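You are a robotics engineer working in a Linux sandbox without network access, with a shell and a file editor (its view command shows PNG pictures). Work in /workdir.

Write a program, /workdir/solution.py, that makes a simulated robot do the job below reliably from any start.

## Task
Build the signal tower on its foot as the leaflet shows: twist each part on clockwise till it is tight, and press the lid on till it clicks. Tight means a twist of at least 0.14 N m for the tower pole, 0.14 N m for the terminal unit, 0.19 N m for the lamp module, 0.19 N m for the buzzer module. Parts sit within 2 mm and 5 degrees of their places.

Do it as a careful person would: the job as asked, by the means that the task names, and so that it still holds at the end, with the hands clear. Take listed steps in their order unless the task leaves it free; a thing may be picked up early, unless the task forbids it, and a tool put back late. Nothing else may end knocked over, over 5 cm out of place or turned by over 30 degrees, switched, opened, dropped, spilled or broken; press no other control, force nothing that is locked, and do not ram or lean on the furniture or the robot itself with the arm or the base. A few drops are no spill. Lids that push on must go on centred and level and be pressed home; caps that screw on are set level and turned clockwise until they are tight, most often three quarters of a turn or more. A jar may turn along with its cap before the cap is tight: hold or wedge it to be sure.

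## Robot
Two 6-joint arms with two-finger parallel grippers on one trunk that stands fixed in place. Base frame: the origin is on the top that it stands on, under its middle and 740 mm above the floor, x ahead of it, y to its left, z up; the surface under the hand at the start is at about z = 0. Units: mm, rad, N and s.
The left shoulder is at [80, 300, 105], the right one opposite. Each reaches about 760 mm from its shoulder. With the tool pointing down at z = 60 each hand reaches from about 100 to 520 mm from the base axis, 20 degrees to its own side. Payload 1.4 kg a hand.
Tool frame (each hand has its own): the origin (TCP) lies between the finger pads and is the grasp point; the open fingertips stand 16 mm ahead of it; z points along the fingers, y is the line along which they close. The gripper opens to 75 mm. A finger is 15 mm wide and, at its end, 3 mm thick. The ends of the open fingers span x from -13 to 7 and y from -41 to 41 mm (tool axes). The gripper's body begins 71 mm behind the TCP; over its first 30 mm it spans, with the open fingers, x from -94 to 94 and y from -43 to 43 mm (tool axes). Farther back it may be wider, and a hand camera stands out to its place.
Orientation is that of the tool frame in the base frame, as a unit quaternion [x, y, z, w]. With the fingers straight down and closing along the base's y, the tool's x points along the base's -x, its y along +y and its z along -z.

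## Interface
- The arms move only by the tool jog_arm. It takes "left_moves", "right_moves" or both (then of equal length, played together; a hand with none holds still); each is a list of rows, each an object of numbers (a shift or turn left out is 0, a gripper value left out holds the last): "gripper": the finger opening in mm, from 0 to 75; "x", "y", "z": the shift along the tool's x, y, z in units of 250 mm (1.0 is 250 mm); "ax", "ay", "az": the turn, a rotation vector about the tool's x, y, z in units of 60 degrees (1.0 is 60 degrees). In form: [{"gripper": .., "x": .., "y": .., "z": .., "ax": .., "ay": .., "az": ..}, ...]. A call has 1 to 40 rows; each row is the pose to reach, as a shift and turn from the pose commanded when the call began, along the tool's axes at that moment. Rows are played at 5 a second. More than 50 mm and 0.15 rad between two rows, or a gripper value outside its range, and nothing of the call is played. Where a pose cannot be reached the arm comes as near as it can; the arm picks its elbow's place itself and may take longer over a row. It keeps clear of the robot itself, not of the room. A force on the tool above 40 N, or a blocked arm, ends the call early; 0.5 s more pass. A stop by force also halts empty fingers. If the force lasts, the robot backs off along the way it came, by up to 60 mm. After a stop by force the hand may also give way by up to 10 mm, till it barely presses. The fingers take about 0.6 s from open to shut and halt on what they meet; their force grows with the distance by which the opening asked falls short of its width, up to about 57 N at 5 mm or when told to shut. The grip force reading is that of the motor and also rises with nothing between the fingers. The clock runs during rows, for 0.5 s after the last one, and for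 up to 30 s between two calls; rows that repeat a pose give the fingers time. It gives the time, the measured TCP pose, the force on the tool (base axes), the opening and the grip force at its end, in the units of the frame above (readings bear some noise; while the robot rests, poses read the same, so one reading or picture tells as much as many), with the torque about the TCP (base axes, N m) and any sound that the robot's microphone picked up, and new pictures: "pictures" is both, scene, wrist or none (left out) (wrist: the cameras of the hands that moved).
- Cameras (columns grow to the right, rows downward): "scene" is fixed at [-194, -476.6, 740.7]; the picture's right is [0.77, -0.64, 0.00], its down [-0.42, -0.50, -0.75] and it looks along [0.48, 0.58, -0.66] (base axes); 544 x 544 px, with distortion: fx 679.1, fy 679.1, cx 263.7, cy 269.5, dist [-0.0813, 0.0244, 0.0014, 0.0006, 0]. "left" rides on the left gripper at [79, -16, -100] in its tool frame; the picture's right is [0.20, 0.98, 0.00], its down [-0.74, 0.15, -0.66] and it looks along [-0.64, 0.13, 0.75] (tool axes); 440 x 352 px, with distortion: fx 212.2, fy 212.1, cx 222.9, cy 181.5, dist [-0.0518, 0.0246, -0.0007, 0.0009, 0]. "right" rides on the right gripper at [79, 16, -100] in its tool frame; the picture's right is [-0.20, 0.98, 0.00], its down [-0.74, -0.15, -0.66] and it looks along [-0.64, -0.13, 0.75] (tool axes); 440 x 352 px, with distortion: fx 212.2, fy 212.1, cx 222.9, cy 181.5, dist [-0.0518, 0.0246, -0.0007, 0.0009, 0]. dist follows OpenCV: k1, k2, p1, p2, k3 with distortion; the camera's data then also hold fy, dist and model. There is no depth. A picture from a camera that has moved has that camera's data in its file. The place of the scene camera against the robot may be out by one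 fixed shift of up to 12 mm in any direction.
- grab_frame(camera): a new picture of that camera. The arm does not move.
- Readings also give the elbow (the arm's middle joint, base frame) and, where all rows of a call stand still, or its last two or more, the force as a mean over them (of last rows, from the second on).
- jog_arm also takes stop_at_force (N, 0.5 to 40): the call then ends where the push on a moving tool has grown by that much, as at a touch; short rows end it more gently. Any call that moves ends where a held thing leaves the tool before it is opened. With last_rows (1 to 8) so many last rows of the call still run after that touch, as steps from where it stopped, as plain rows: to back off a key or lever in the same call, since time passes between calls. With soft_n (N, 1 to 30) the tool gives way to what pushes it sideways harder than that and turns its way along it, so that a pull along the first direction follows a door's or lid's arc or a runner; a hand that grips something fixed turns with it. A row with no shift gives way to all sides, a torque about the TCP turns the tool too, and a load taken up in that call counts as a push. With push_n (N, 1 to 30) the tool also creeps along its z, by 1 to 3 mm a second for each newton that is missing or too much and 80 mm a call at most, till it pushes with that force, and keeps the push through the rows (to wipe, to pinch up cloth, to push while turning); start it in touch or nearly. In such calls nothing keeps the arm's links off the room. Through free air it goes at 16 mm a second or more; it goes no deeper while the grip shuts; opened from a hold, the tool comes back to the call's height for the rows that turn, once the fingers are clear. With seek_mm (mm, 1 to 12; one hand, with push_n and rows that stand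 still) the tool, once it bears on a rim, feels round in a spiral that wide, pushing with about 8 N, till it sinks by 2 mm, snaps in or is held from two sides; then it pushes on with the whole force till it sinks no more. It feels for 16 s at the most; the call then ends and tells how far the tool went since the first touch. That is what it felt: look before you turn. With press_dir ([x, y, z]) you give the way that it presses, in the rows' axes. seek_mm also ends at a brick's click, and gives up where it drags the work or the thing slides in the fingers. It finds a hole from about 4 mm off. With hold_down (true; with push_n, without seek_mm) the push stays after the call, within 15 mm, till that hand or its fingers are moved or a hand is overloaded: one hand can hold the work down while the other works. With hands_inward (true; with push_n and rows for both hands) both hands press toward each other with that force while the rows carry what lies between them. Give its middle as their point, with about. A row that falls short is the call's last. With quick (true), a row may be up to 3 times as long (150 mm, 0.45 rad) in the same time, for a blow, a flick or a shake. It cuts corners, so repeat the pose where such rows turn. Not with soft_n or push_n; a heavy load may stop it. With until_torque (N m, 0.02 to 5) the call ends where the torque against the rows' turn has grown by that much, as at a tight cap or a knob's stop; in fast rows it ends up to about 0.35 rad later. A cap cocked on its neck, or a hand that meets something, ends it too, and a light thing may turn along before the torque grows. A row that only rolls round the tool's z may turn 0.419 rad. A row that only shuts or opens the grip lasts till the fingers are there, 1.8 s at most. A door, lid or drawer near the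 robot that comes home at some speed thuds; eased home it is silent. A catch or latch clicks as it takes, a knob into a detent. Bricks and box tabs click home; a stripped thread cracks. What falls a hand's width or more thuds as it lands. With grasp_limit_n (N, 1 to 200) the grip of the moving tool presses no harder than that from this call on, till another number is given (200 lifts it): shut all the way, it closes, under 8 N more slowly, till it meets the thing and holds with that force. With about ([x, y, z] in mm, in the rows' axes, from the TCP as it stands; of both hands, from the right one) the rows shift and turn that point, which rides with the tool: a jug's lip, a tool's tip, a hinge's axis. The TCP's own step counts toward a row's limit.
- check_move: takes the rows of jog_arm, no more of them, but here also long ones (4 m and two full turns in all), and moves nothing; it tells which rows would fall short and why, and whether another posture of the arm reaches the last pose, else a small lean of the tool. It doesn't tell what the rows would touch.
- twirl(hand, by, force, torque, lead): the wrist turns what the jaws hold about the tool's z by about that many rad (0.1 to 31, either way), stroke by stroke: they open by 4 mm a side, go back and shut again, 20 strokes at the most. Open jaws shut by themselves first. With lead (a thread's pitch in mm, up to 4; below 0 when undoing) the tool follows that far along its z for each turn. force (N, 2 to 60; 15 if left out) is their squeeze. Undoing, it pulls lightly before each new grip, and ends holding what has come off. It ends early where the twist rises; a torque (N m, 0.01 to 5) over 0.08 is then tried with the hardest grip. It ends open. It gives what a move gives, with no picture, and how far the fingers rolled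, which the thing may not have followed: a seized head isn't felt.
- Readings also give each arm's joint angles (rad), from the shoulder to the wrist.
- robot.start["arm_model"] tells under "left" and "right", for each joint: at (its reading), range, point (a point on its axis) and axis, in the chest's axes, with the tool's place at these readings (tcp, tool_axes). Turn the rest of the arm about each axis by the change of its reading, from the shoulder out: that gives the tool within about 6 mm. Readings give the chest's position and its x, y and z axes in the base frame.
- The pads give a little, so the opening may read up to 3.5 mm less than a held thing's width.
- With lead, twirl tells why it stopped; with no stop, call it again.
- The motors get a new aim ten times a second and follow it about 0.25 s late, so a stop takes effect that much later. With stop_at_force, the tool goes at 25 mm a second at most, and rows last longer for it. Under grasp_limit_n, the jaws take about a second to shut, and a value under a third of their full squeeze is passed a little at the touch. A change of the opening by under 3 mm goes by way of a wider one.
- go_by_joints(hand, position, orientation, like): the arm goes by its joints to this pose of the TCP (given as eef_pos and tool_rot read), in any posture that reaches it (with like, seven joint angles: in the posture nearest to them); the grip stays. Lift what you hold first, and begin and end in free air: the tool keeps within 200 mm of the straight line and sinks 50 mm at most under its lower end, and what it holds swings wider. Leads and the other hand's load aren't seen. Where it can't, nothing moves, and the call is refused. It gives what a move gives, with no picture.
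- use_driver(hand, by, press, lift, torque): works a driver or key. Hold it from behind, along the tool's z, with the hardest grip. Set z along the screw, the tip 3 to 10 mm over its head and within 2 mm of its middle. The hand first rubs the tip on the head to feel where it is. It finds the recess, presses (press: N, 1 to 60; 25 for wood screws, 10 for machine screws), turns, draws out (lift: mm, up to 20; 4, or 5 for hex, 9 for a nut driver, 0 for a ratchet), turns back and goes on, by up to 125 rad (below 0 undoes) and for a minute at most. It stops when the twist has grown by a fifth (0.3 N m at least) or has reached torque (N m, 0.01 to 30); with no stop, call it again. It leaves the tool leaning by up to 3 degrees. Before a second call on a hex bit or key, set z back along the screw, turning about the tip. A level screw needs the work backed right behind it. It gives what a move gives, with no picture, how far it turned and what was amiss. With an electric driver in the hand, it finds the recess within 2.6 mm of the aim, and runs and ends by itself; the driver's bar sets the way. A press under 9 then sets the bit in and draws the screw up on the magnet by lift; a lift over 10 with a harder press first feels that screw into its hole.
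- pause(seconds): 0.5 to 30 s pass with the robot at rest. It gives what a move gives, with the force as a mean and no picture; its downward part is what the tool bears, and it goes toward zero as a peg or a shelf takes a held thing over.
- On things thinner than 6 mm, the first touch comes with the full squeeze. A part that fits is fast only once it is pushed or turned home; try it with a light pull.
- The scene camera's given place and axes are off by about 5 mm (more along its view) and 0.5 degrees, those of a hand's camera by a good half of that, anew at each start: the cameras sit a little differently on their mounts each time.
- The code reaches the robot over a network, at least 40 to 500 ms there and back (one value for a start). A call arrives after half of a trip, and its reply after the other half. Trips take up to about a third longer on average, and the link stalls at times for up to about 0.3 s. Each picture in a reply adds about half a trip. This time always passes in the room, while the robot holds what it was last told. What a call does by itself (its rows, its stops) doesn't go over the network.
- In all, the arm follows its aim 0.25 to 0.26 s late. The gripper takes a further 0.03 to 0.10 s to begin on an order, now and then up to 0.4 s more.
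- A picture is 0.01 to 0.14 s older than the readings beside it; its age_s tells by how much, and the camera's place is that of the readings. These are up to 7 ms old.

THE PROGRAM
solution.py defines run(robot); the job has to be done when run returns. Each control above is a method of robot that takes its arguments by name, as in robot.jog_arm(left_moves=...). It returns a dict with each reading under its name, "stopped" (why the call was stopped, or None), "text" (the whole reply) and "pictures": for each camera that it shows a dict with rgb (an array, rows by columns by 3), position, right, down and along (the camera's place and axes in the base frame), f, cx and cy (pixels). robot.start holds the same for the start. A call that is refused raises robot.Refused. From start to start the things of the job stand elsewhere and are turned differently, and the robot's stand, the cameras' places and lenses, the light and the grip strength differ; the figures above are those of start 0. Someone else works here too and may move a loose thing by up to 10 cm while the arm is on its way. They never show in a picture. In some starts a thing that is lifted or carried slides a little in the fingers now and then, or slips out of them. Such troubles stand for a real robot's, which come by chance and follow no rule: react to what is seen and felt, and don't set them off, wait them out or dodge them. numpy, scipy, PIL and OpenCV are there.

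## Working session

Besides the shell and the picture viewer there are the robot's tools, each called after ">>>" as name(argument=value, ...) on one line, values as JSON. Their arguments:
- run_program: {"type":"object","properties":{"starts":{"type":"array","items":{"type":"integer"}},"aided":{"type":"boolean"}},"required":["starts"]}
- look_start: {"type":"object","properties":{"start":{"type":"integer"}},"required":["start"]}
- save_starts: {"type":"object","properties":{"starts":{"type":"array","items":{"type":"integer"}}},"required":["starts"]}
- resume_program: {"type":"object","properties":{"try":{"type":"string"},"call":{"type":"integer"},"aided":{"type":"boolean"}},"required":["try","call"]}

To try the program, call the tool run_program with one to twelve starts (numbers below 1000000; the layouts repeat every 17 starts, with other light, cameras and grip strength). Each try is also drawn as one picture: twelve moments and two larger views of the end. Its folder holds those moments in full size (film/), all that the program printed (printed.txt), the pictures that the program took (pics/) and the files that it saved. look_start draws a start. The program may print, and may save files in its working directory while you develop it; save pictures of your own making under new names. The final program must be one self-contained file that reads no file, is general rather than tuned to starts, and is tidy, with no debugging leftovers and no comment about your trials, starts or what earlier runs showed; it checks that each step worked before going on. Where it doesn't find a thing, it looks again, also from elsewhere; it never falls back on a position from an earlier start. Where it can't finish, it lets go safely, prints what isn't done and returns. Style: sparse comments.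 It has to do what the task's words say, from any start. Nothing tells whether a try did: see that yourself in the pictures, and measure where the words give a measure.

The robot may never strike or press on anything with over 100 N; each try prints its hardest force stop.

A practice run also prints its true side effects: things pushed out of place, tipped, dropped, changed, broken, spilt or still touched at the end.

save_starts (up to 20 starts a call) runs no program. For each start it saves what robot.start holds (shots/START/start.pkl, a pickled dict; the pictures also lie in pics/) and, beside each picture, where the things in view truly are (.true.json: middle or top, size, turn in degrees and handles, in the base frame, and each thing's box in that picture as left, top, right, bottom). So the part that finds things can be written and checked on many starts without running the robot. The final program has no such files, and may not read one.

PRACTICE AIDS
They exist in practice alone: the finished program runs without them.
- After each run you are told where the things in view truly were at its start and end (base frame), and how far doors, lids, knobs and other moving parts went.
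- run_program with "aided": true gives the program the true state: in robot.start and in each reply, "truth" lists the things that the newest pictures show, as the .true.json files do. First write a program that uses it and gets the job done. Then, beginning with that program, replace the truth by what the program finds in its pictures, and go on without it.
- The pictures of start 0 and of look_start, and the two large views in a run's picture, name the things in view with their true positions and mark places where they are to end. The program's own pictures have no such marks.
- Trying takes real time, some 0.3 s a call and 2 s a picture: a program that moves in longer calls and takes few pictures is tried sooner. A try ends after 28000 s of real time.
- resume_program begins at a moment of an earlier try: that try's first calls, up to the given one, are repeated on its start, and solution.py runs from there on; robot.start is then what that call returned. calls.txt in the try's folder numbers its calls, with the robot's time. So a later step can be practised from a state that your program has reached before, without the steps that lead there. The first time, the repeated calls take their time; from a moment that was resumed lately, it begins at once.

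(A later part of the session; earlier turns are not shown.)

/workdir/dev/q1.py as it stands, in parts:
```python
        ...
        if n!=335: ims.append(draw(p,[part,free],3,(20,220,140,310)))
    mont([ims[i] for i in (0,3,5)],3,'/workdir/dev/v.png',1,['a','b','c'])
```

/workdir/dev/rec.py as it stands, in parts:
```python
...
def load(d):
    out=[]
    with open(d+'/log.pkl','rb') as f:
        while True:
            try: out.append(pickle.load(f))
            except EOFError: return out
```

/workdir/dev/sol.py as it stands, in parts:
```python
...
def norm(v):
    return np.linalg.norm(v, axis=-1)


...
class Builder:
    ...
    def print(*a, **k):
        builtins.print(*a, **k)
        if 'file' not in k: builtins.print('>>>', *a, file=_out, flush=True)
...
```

```bash
cd /workdir; ls runs/056_start126 runs/056_start126/film; head -5 runs/056_start126/calls.txt; rm -f dev/v.png; python3 - <<'E'
import cv2, numpy as np
ims=[]
for s in range(126,138):
    im=cv2.imread(f'runs/056_start{s}/film.png')
    c=im[600:1000,120:520].copy()
    cv2.putText(c,str(s),(5,25),0,.8,(0,0,255),2)
    ims.append(c)
print(im.shape)
cv2.imwrite('dev/v.png',np.vstack([np.hstack(ims[i:i+4]) for i in (0,4,8)]))
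E
```

```text
runs/056_start126:
calls.txt
film
film.png
pics
printed.txt
solution.py

runs/056_start126/film:
00_0s.png
01_27s.png
02_66s.png
03_122s.png
04_157s.png
05_202s.png
06_285s.png
07_360s.png
08_452s.png
09_569s.png
10_779s.png
11_892s.png
1 1.2 s go_by_joints
2 3.5 s jog_arm
3 4.5 s go_by_joints
4 6.8 s jog_arm
5 8.7 s jog_arm
(1000, 1280, 3)
```

View /workdir/dev/v.png

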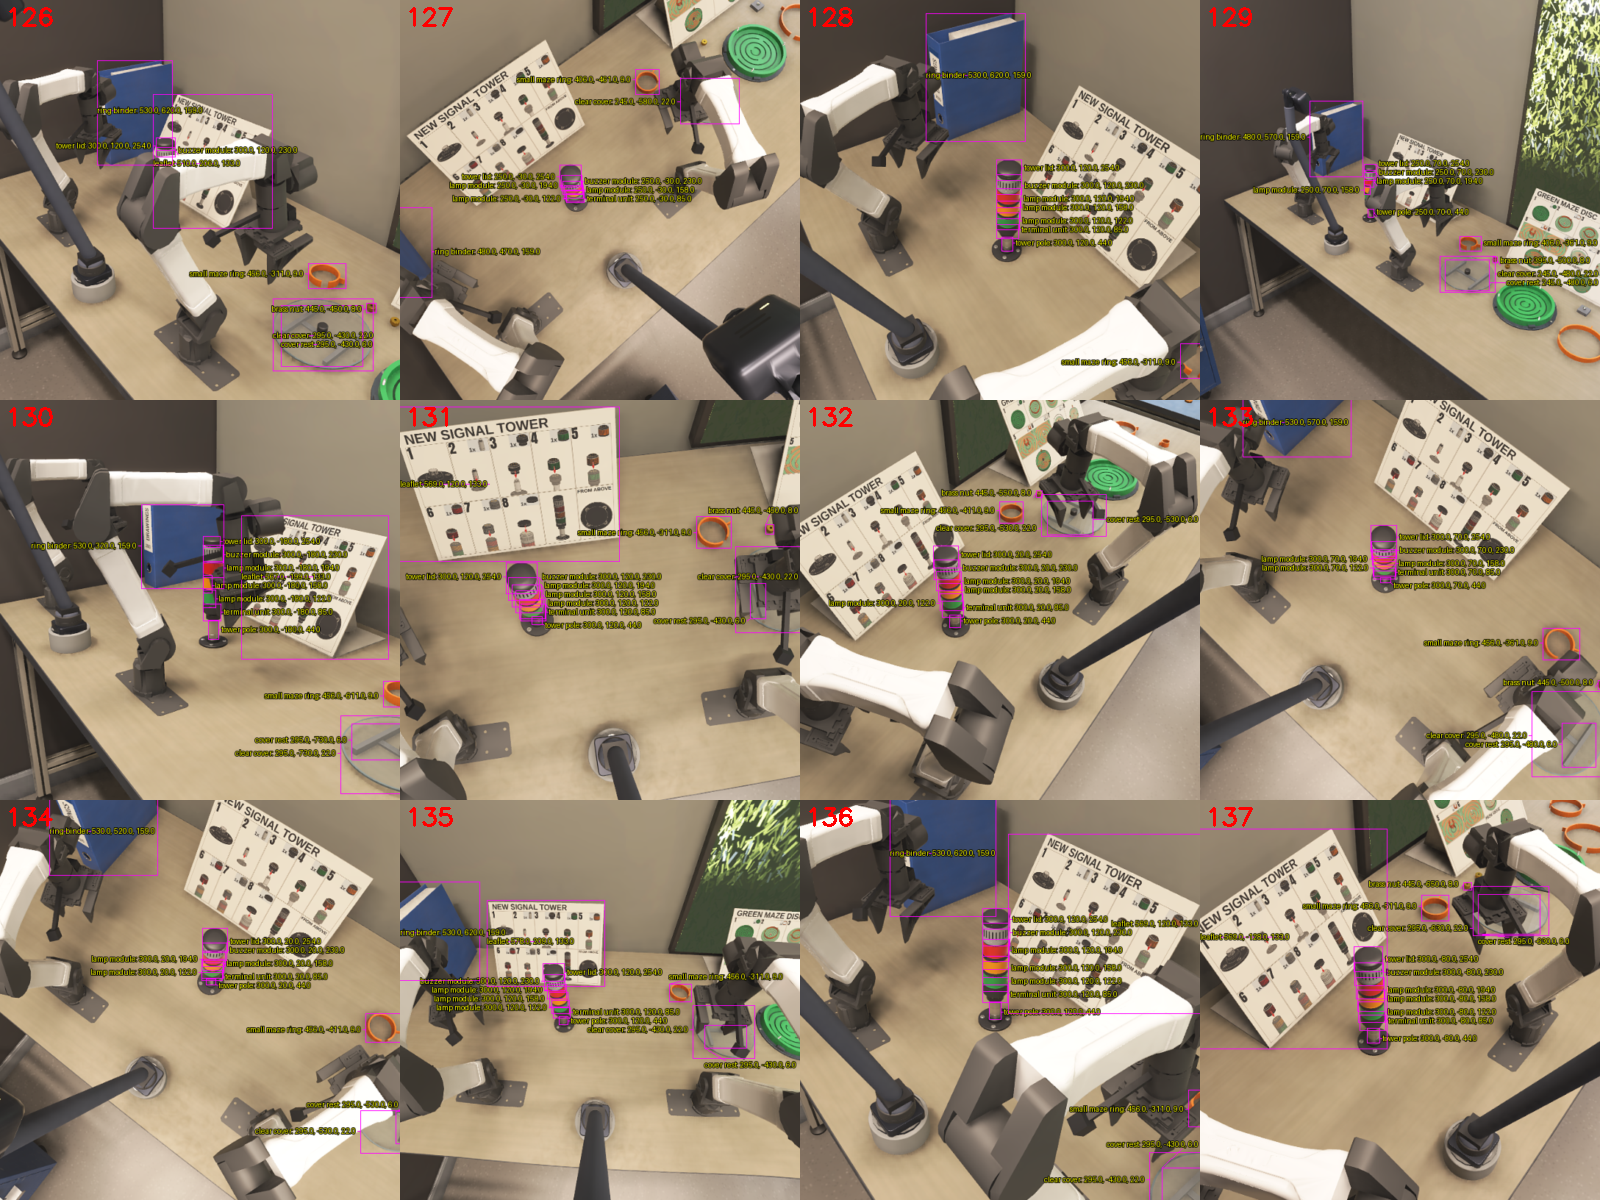

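```bash
cd /workdir; rm -f dev/v.png dev/v2.png; python3 - <<'E'
import cv2, numpy as np, glob
rows=[]
for s in range(126,138):
    fs=sorted(glob.glob(f'runs/056_start{s}/pics/*.png'))
    print(s,len(fs),fs[-1])
    c=cv2.imread(fs[-1]); c=cv2.resize(c,(400,320))
    cv2.putText(c,str(s),(5,25),0,.8,(0,0,255),2); rows.append(c)
cv2.imwrite('dev/v.png',np.vstack([np.hstack(rows[i:i+4]) for i in (0,4,8)]))
ims=[cv2.imread(f'runs/056_start{s}/film.png')[:520] for s in (128,136,137)]
cv2.imwrite('dev/v2.png',np.vstack(ims))
E
grep -hv -E "jog_arm$|go_by_joints$" runs/056_start*/calls.txt | head
```

```text
126 78 runs/056_start126/pics/448_right.png
127 76 runs/056_start127/pics/402_left.png
128 83 runs/056_start128/pics/459_right.png
129 81 runs/056_start129/pics/417_right.png
130 76 runs/056_start130/pics/386_right.png
131 81 runs/056_start131/pics/413_right.png
132 89 runs/056_start132/pics/459_right.png
133 83 runs/056_start133/pics/449_right.png
134 79 runs/056_start134/pics/420_left.png
135 79 runs/056_start135/pics/416_right.png
136 84 runs/056_start136/pics/439_right.png
137 86 runs/056_start137/pics/507_left.png
```

View /workdir/dev/v.png

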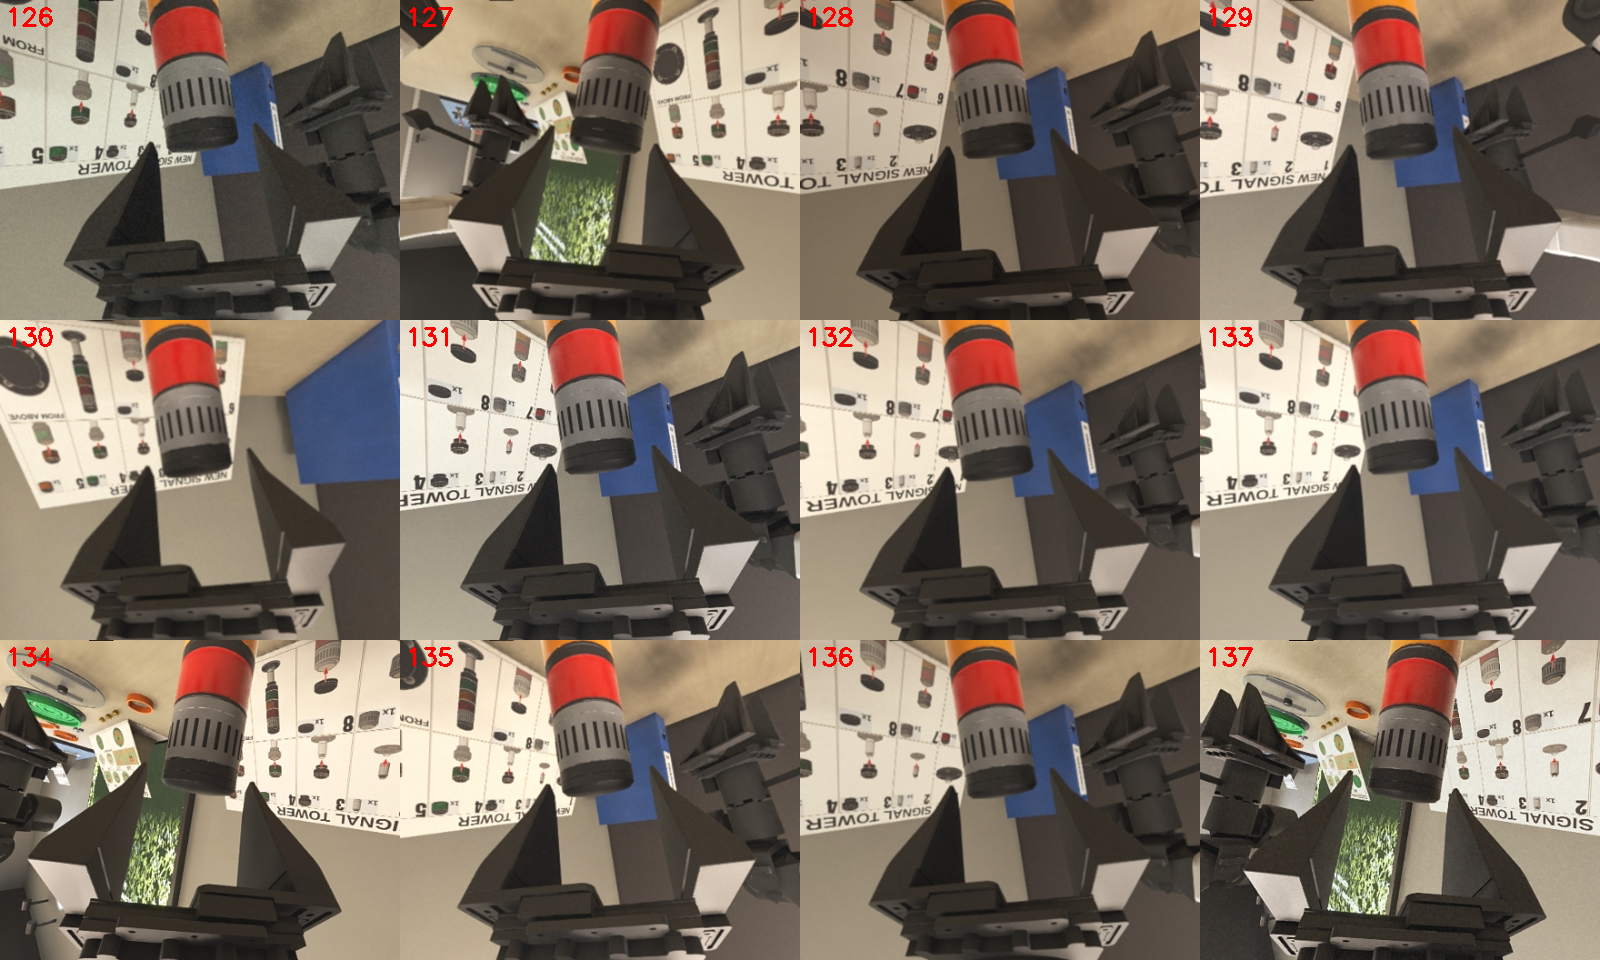

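View /workdir/dev/v2.png

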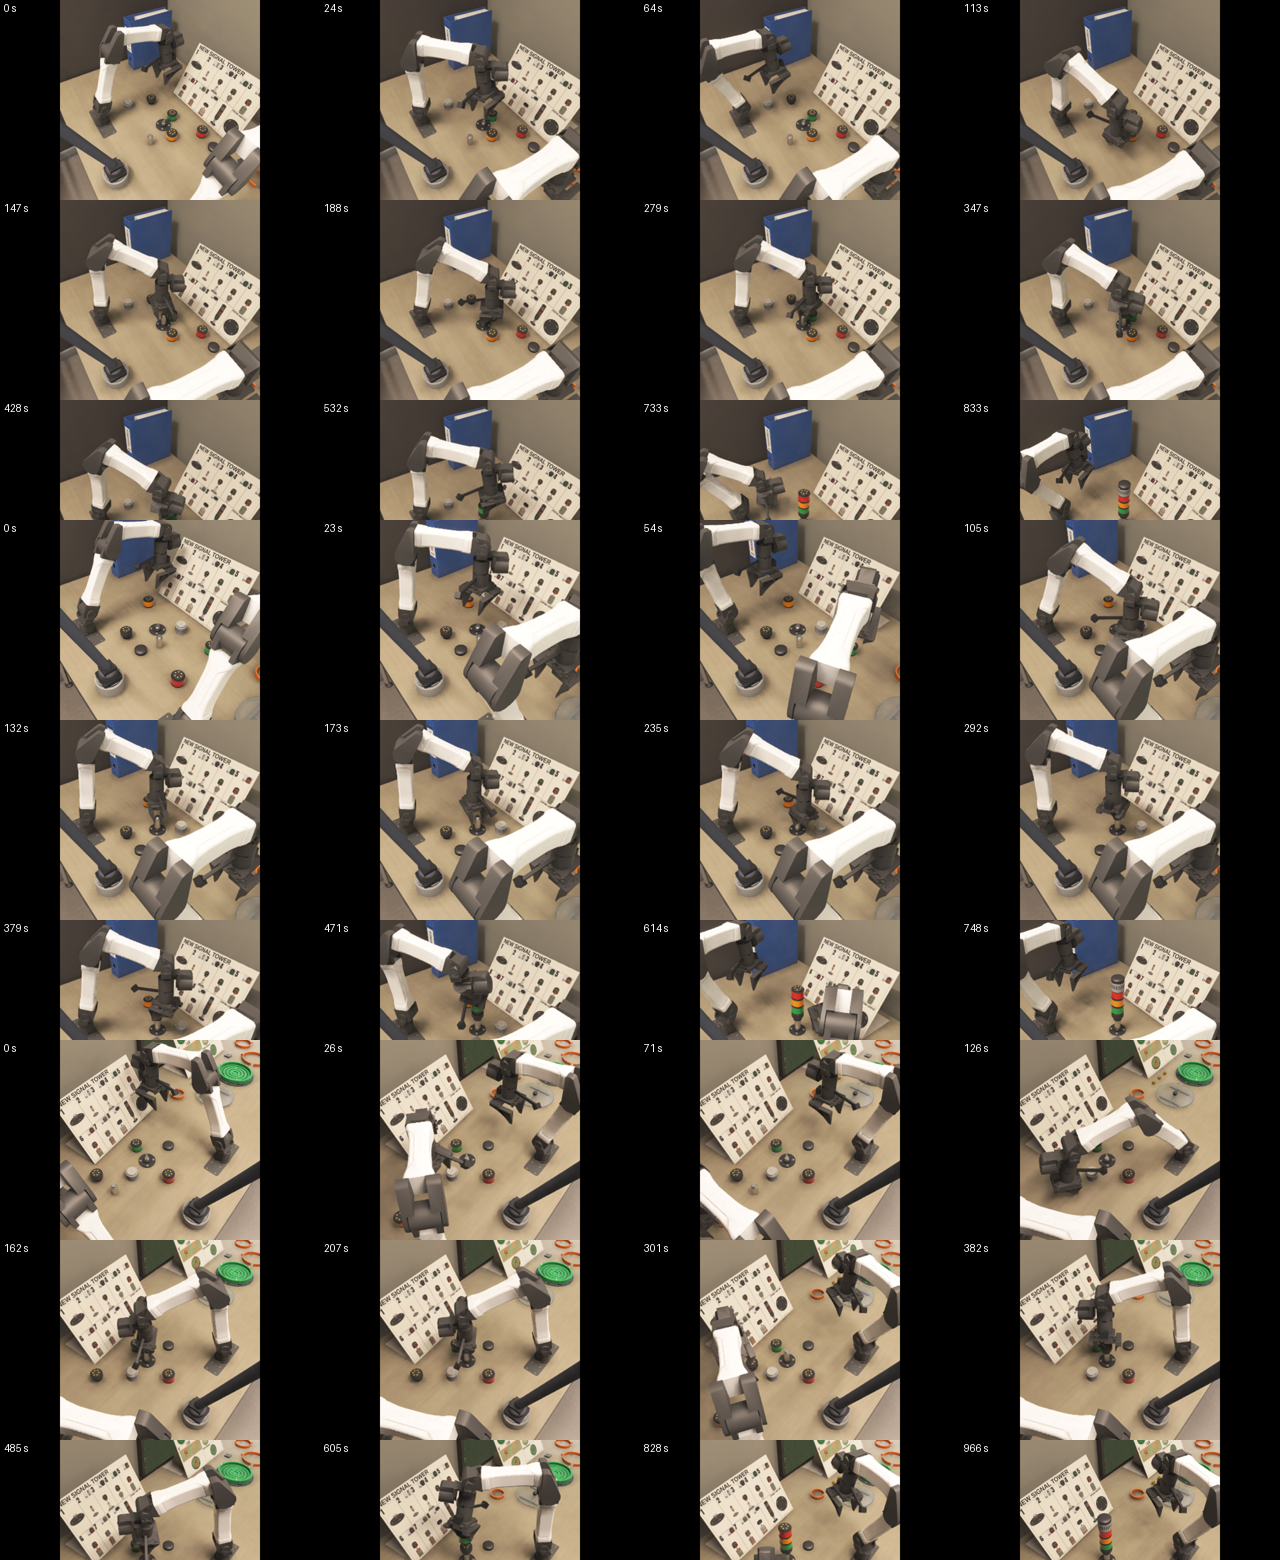

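```bash
cd /workdir; ls runs/056_start126/pics | head -60 | tr '\n' ' '; cat runs/056_start126/pics/448_right.json; rm -f dev/v.png; python3 - <<'E'
import cv2, numpy as np, glob, json
rows=[]
for s in range(126,138):
    fs=[f for f in sorted(glob.glob(f'runs/056_start{s}/pics/*.png')) if 'scene' not in f]
    P=np.array([json.load(open(f[:-4]+'.json'))['position'] for f in fs])
    side=[f.split('_')[-1] for f in fs]
    row=[]
    for i in range(2,len(fs)-1):
        a,b=P[i-2]-P[i-1],P[i-1]-P[i]
        if side[i-2]==side[i]==side[i+1] and 35<a[2]<60 and np.hypot(*a[:2])<20 and 2<b[2]<16 and np.hypot(*b[:2])<10 and np.linalg.norm(P[i+1]-P[i])>40:
            pair=np.vstack([cv2.resize(cv2.imread(f)[40:240,120:330],(150,140)) for f in fs[i:i+2]])
            cv2.putText(pair,f'{s}',(2,12),0,.45,(0,0,255),1); row.append(pair)
    print(s,len(row))
    rows.append(np.hstack(row+[np.zeros((280,150,3),np.uint8)]*(11-len(row))))
cv2.imwrite('dev/v.png',np.vstack(rows[:6])); cv2.imwrite('dev/v2.png',np.vstack(rows[6:]))
E
```

```text
000_left.json 000_left.png 000_right.json 000_right.png 000_scene.json 000_scene.png 007_left.json 007_left.png 010_left.json 010_left.png 012_left.json 012_left.png 015_left.json 015_left.png 017_left.json 017_left.png 020_left.json 020_left.png 022_left.json 022_left.png 025_left.json 025_left.png 029_right.json 029_right.png 032_right.json 032_right.png 034_right.json 034_right.png 037_right.json 037_right.png 039_right.json 039_right.png 042_right.json 042_right.png 044_right.json 044_right.png 047_right.json 047_right.png 055_left.json 055_left.png 057_left.json 057_left.png 064_left.json 064_left.png 069_left.json 069_left.png 072_left.json 072_left.png 081_left.json 081_left.png 084_left.json 084_left.png 187_left.json 187_left.png 190_left.json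 190_left.png 192_left.json 192_left.png 197_left.json 197_left.png {"position": [224.4, 6.6, 269.0], "right": [-0.779, 0.6037, 0.1694], "down": [0.1516, -0.0808, 0.9851], "along": [0.6084, 0.7932, -0.0285], "f": 212.2, "cx": 222.9, "cy": 181.5, "fy": 212.1, "dist": [-0.0518, 0.0246, -0.0007, 0.0009, 0], "model": "radial", "age_s": 0.02}126 7
127 7
128 7
129 7
130 7
131 7
132 7
133 7
134 7
135 7
136 7
137 7
```

View /workdir/dev/v.png

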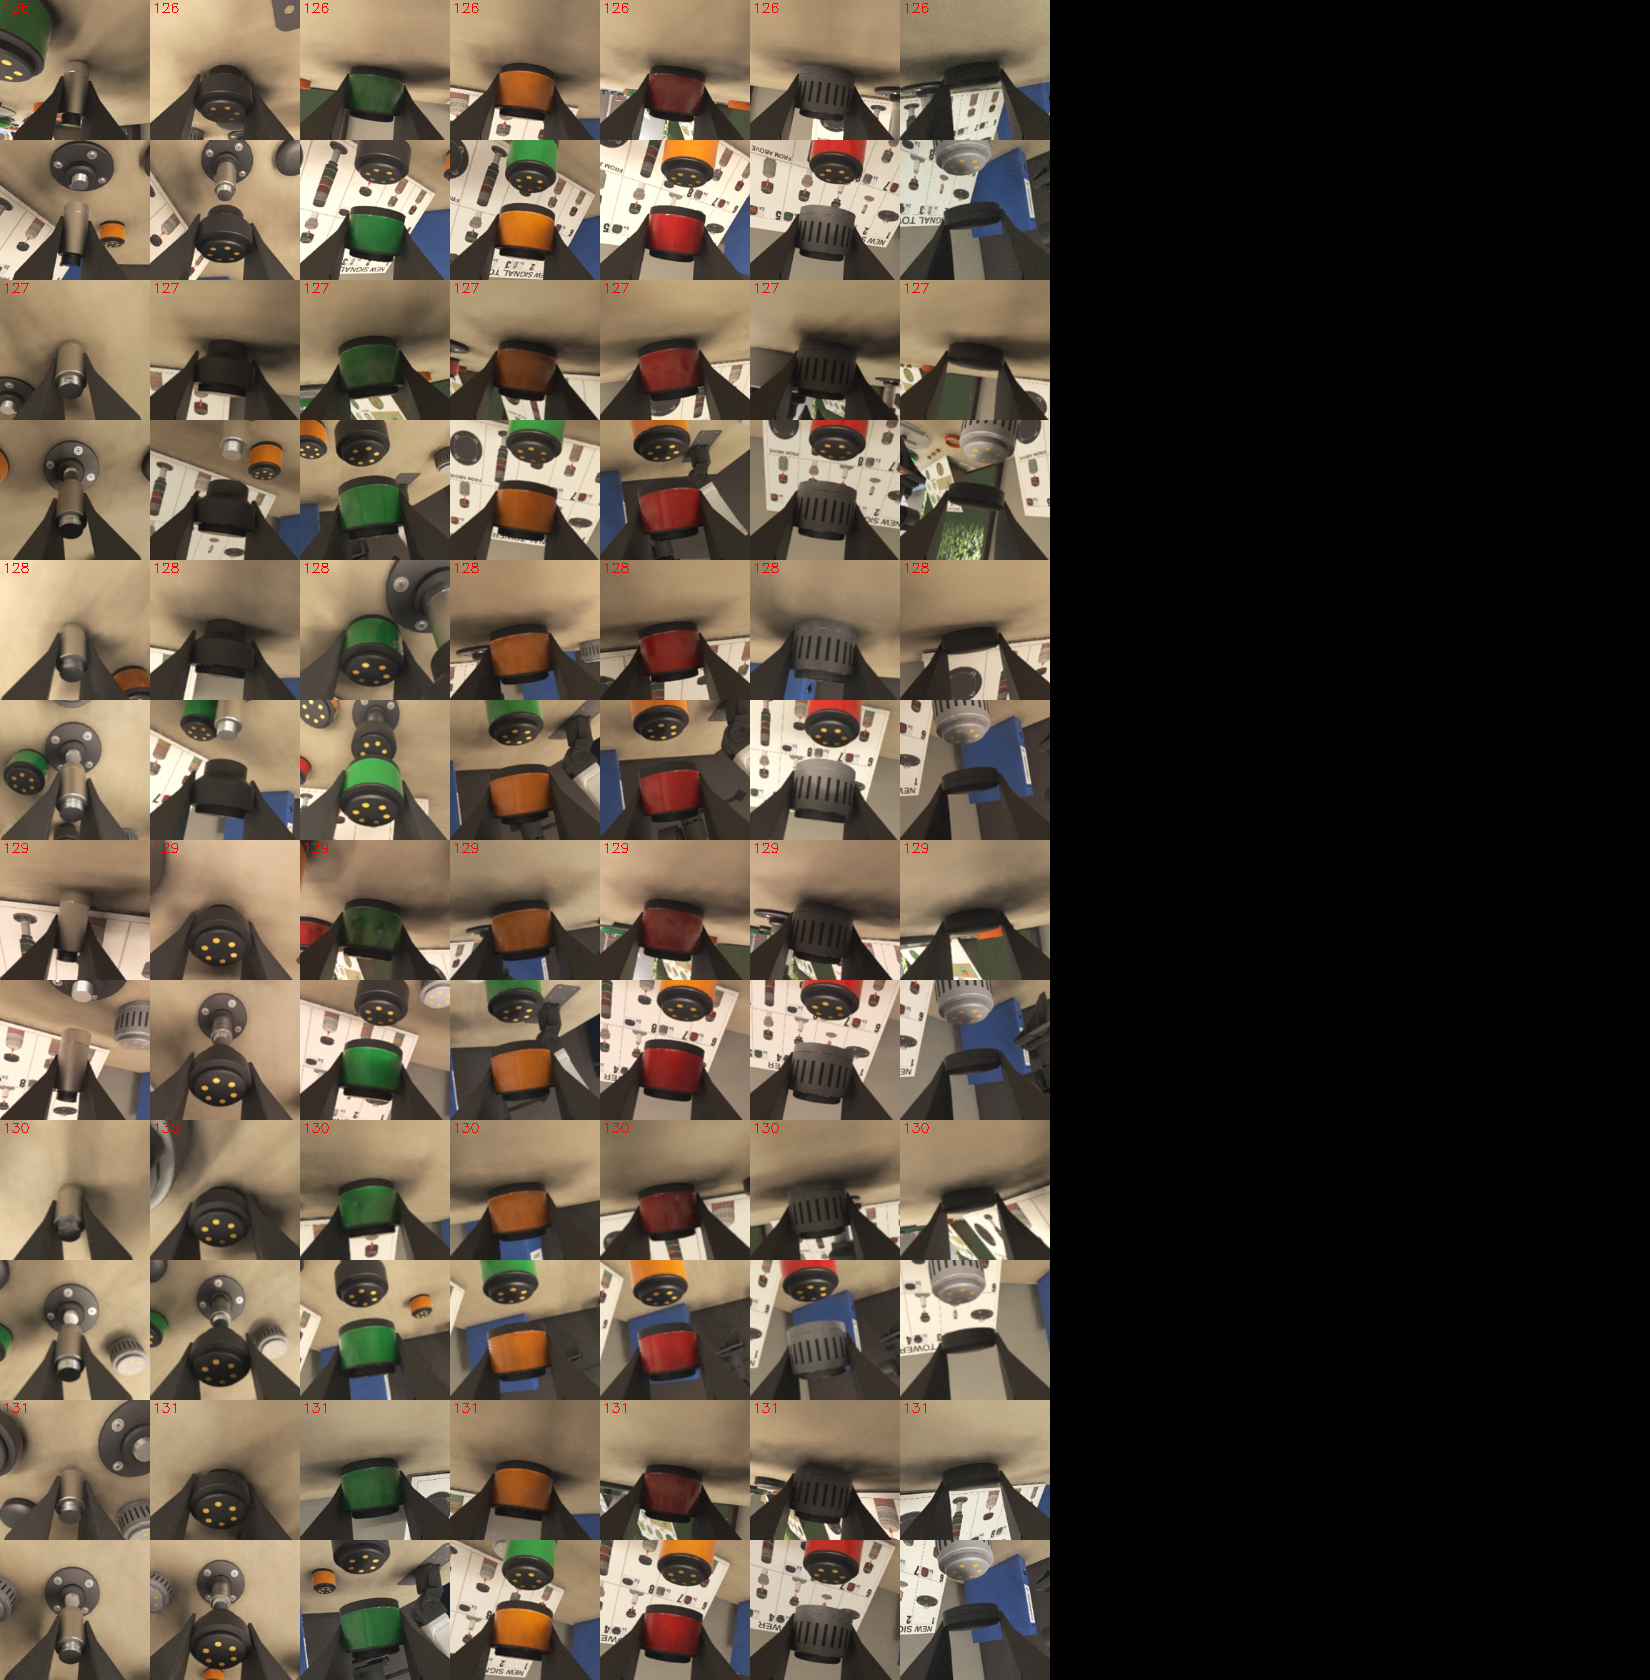

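View /workdir/dev/v2.png

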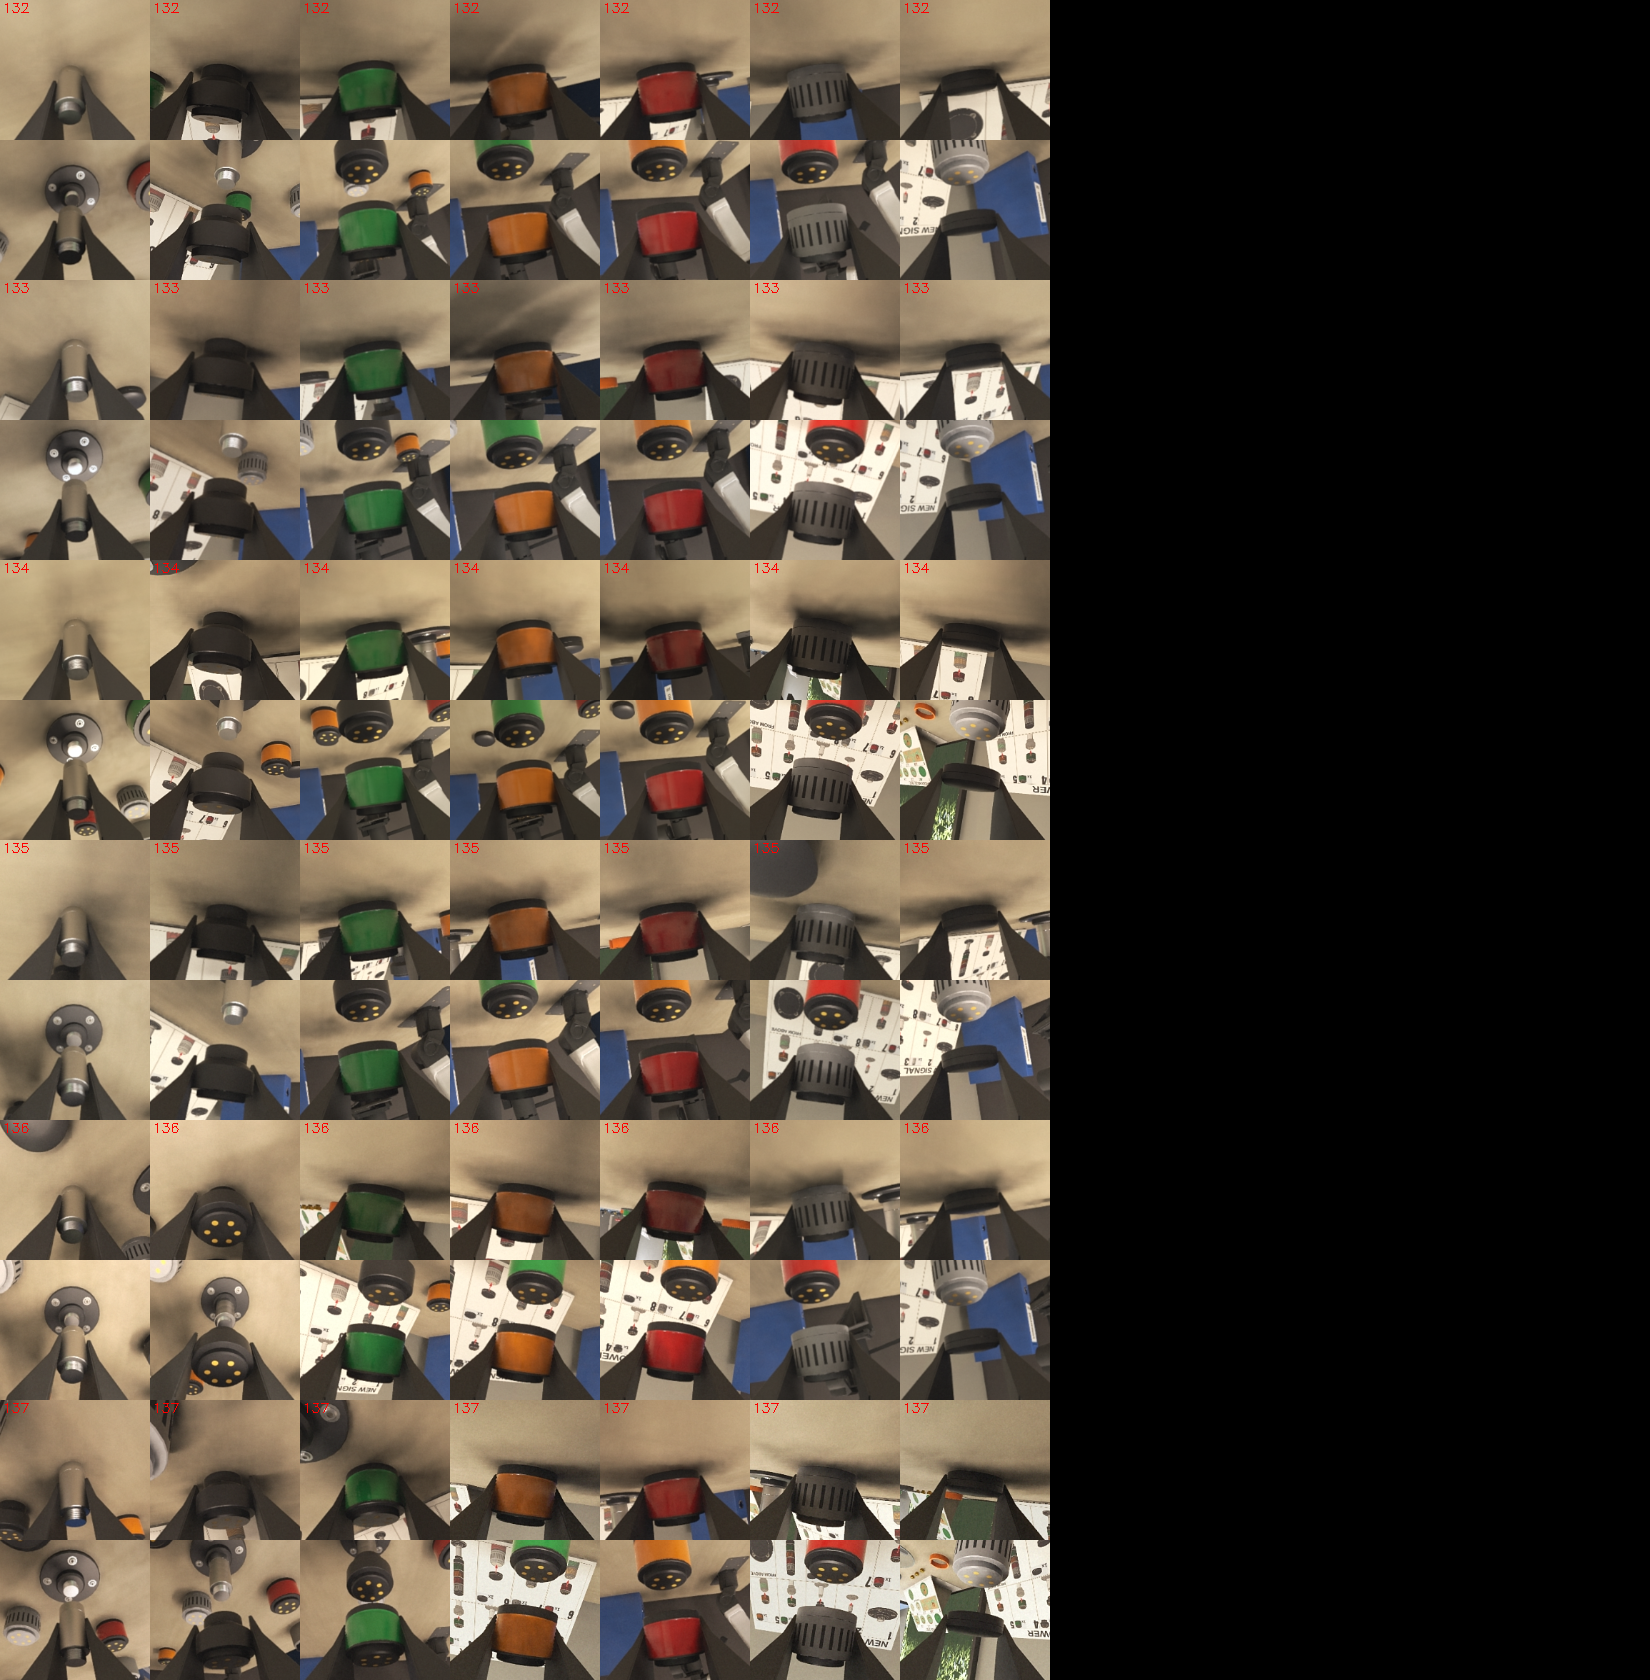

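```bash
cd /workdir; rm -f dev/v.png; python3 - <<'E'
import cv2, numpy as np, glob, json
fs=[f for f in sorted(glob.glob('runs/056_start129/pics/*.png')) if 'scene' not in f]
print(fs[20:24])
ims=[cv2.resize(cv2.imread(f)[80:240,170:280],None,fx=3.5,fy=3.5,interpolation=cv2.INTER_CUBIC) for f in fs[20:24]]
v=np.hstack(ims)
for y in range(0,v.shape[0],70): v[y,::6]=(0,0,255)
cv2.imwrite('dev/v.png',v)
E
cmp solution.py runs/056_start137/solution.py && echo same-as-tested; grep -nE "#" solution.py; grep -nE "print\(|import |open\(|truth|trial|start [0-9]" solution.py
```

```text
['runs/056_start129/pics/062_left.png', 'runs/056_start129/pics/066_left.png', 'runs/056_start129/pics/068_left.png', 'runs/056_start129/pics/071_left.png']
same-as-tested
58:# ---- The arms ----
60:# Links of the stretched-up arm, ending at shoulder, elbow, wrist pitch, wrist centre and TCP.
66:# A moving joint trails its command by DROOP plus or minus FRICTION.
69:# Balls (x, y, z, radius) that cover the hand, in tool axes.
248:# ---- The things and how they look ----
254:# Every thing is a stack of cylinders: radius, bottom, top, material.
265:# What gives a thing away, in the order of the search: material, height, distance from the axis and size of the patch.
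541:        # The seventh unknown, how far blur swells the outline, is eliminated.
563:# Spread of an arm's errors: joint zeros, base turn and shift, camera turn and shift.
598:# ---- The table ----
603:# The arms refuse to enter these cylinders at their bases: sideways place, radius and height.
740:        # A pole that stands on the table mirrors it, so its edges are faint.
790:        # Beside the robot the cameras see little: a wall that runs alongside is taken to go on.
859:# ---- The job ----
861:# In the leaflet's order: height of the seat, way down and turn until home, torque asked for, the height on
862:# the part that is gripped, this far beyond the TCP, and the height at which a fallen part is gripped.
873:# Postures as reach, swing, height, heading and tilt.
882:# Where a part is tried on its seat, along and across the line of sight.
974:    # Finding things
1031:    # Planning
1119:    # Picking and carrying
1219:        # A light grip lets a part that hangs lower than thought slide up as it lands.
1261:    # At the tower
1397:    # Getting over mishaps
2:from collections import namedtuple
3:from contextlib import suppress
5:import cv2
6:import numpy as np
7:from scipy import ndimage
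8:from scipy.spatial.distance import cdist
9:from scipy.spatial.transform import Rotation
834:            trials = np.tile(best, (120 if spread else 1, 1, 1))
835:            noise = self.random.normal(0, spread, (len(trials) - 1, 3, 6))
836:            trials[1:, 1:3] = np.clip(trials[1:, 1:3] + .7 * (noise[:, :1] + noise[:, 1:]), LOWER + .1, UPPER - .1)
837:            steps = np.diff(trials, axis=1)
838:            q = trials[:, None, :-1] + along * steps[:, None]
842:            best = trials[i]
1433:                print(f'{name}: {mishap}')
1454:    print('Not done: ' + ', '.join(left) if left else 'The tower is built.')
```

View /workdir/dev/v.png

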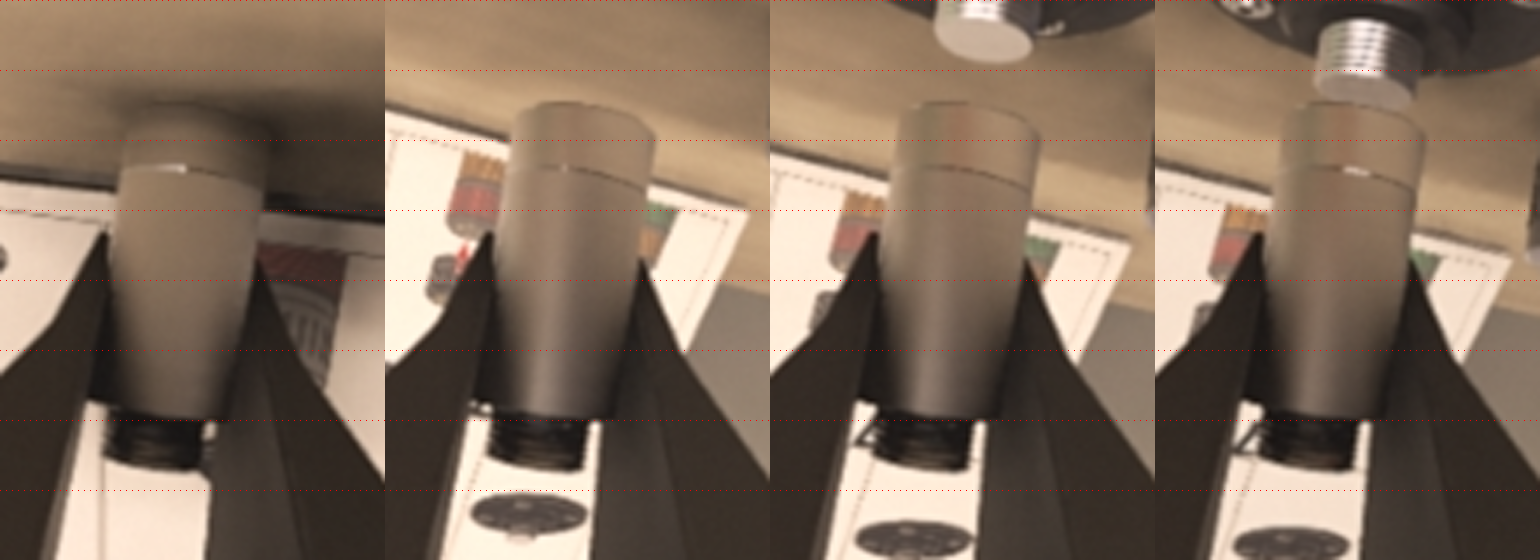

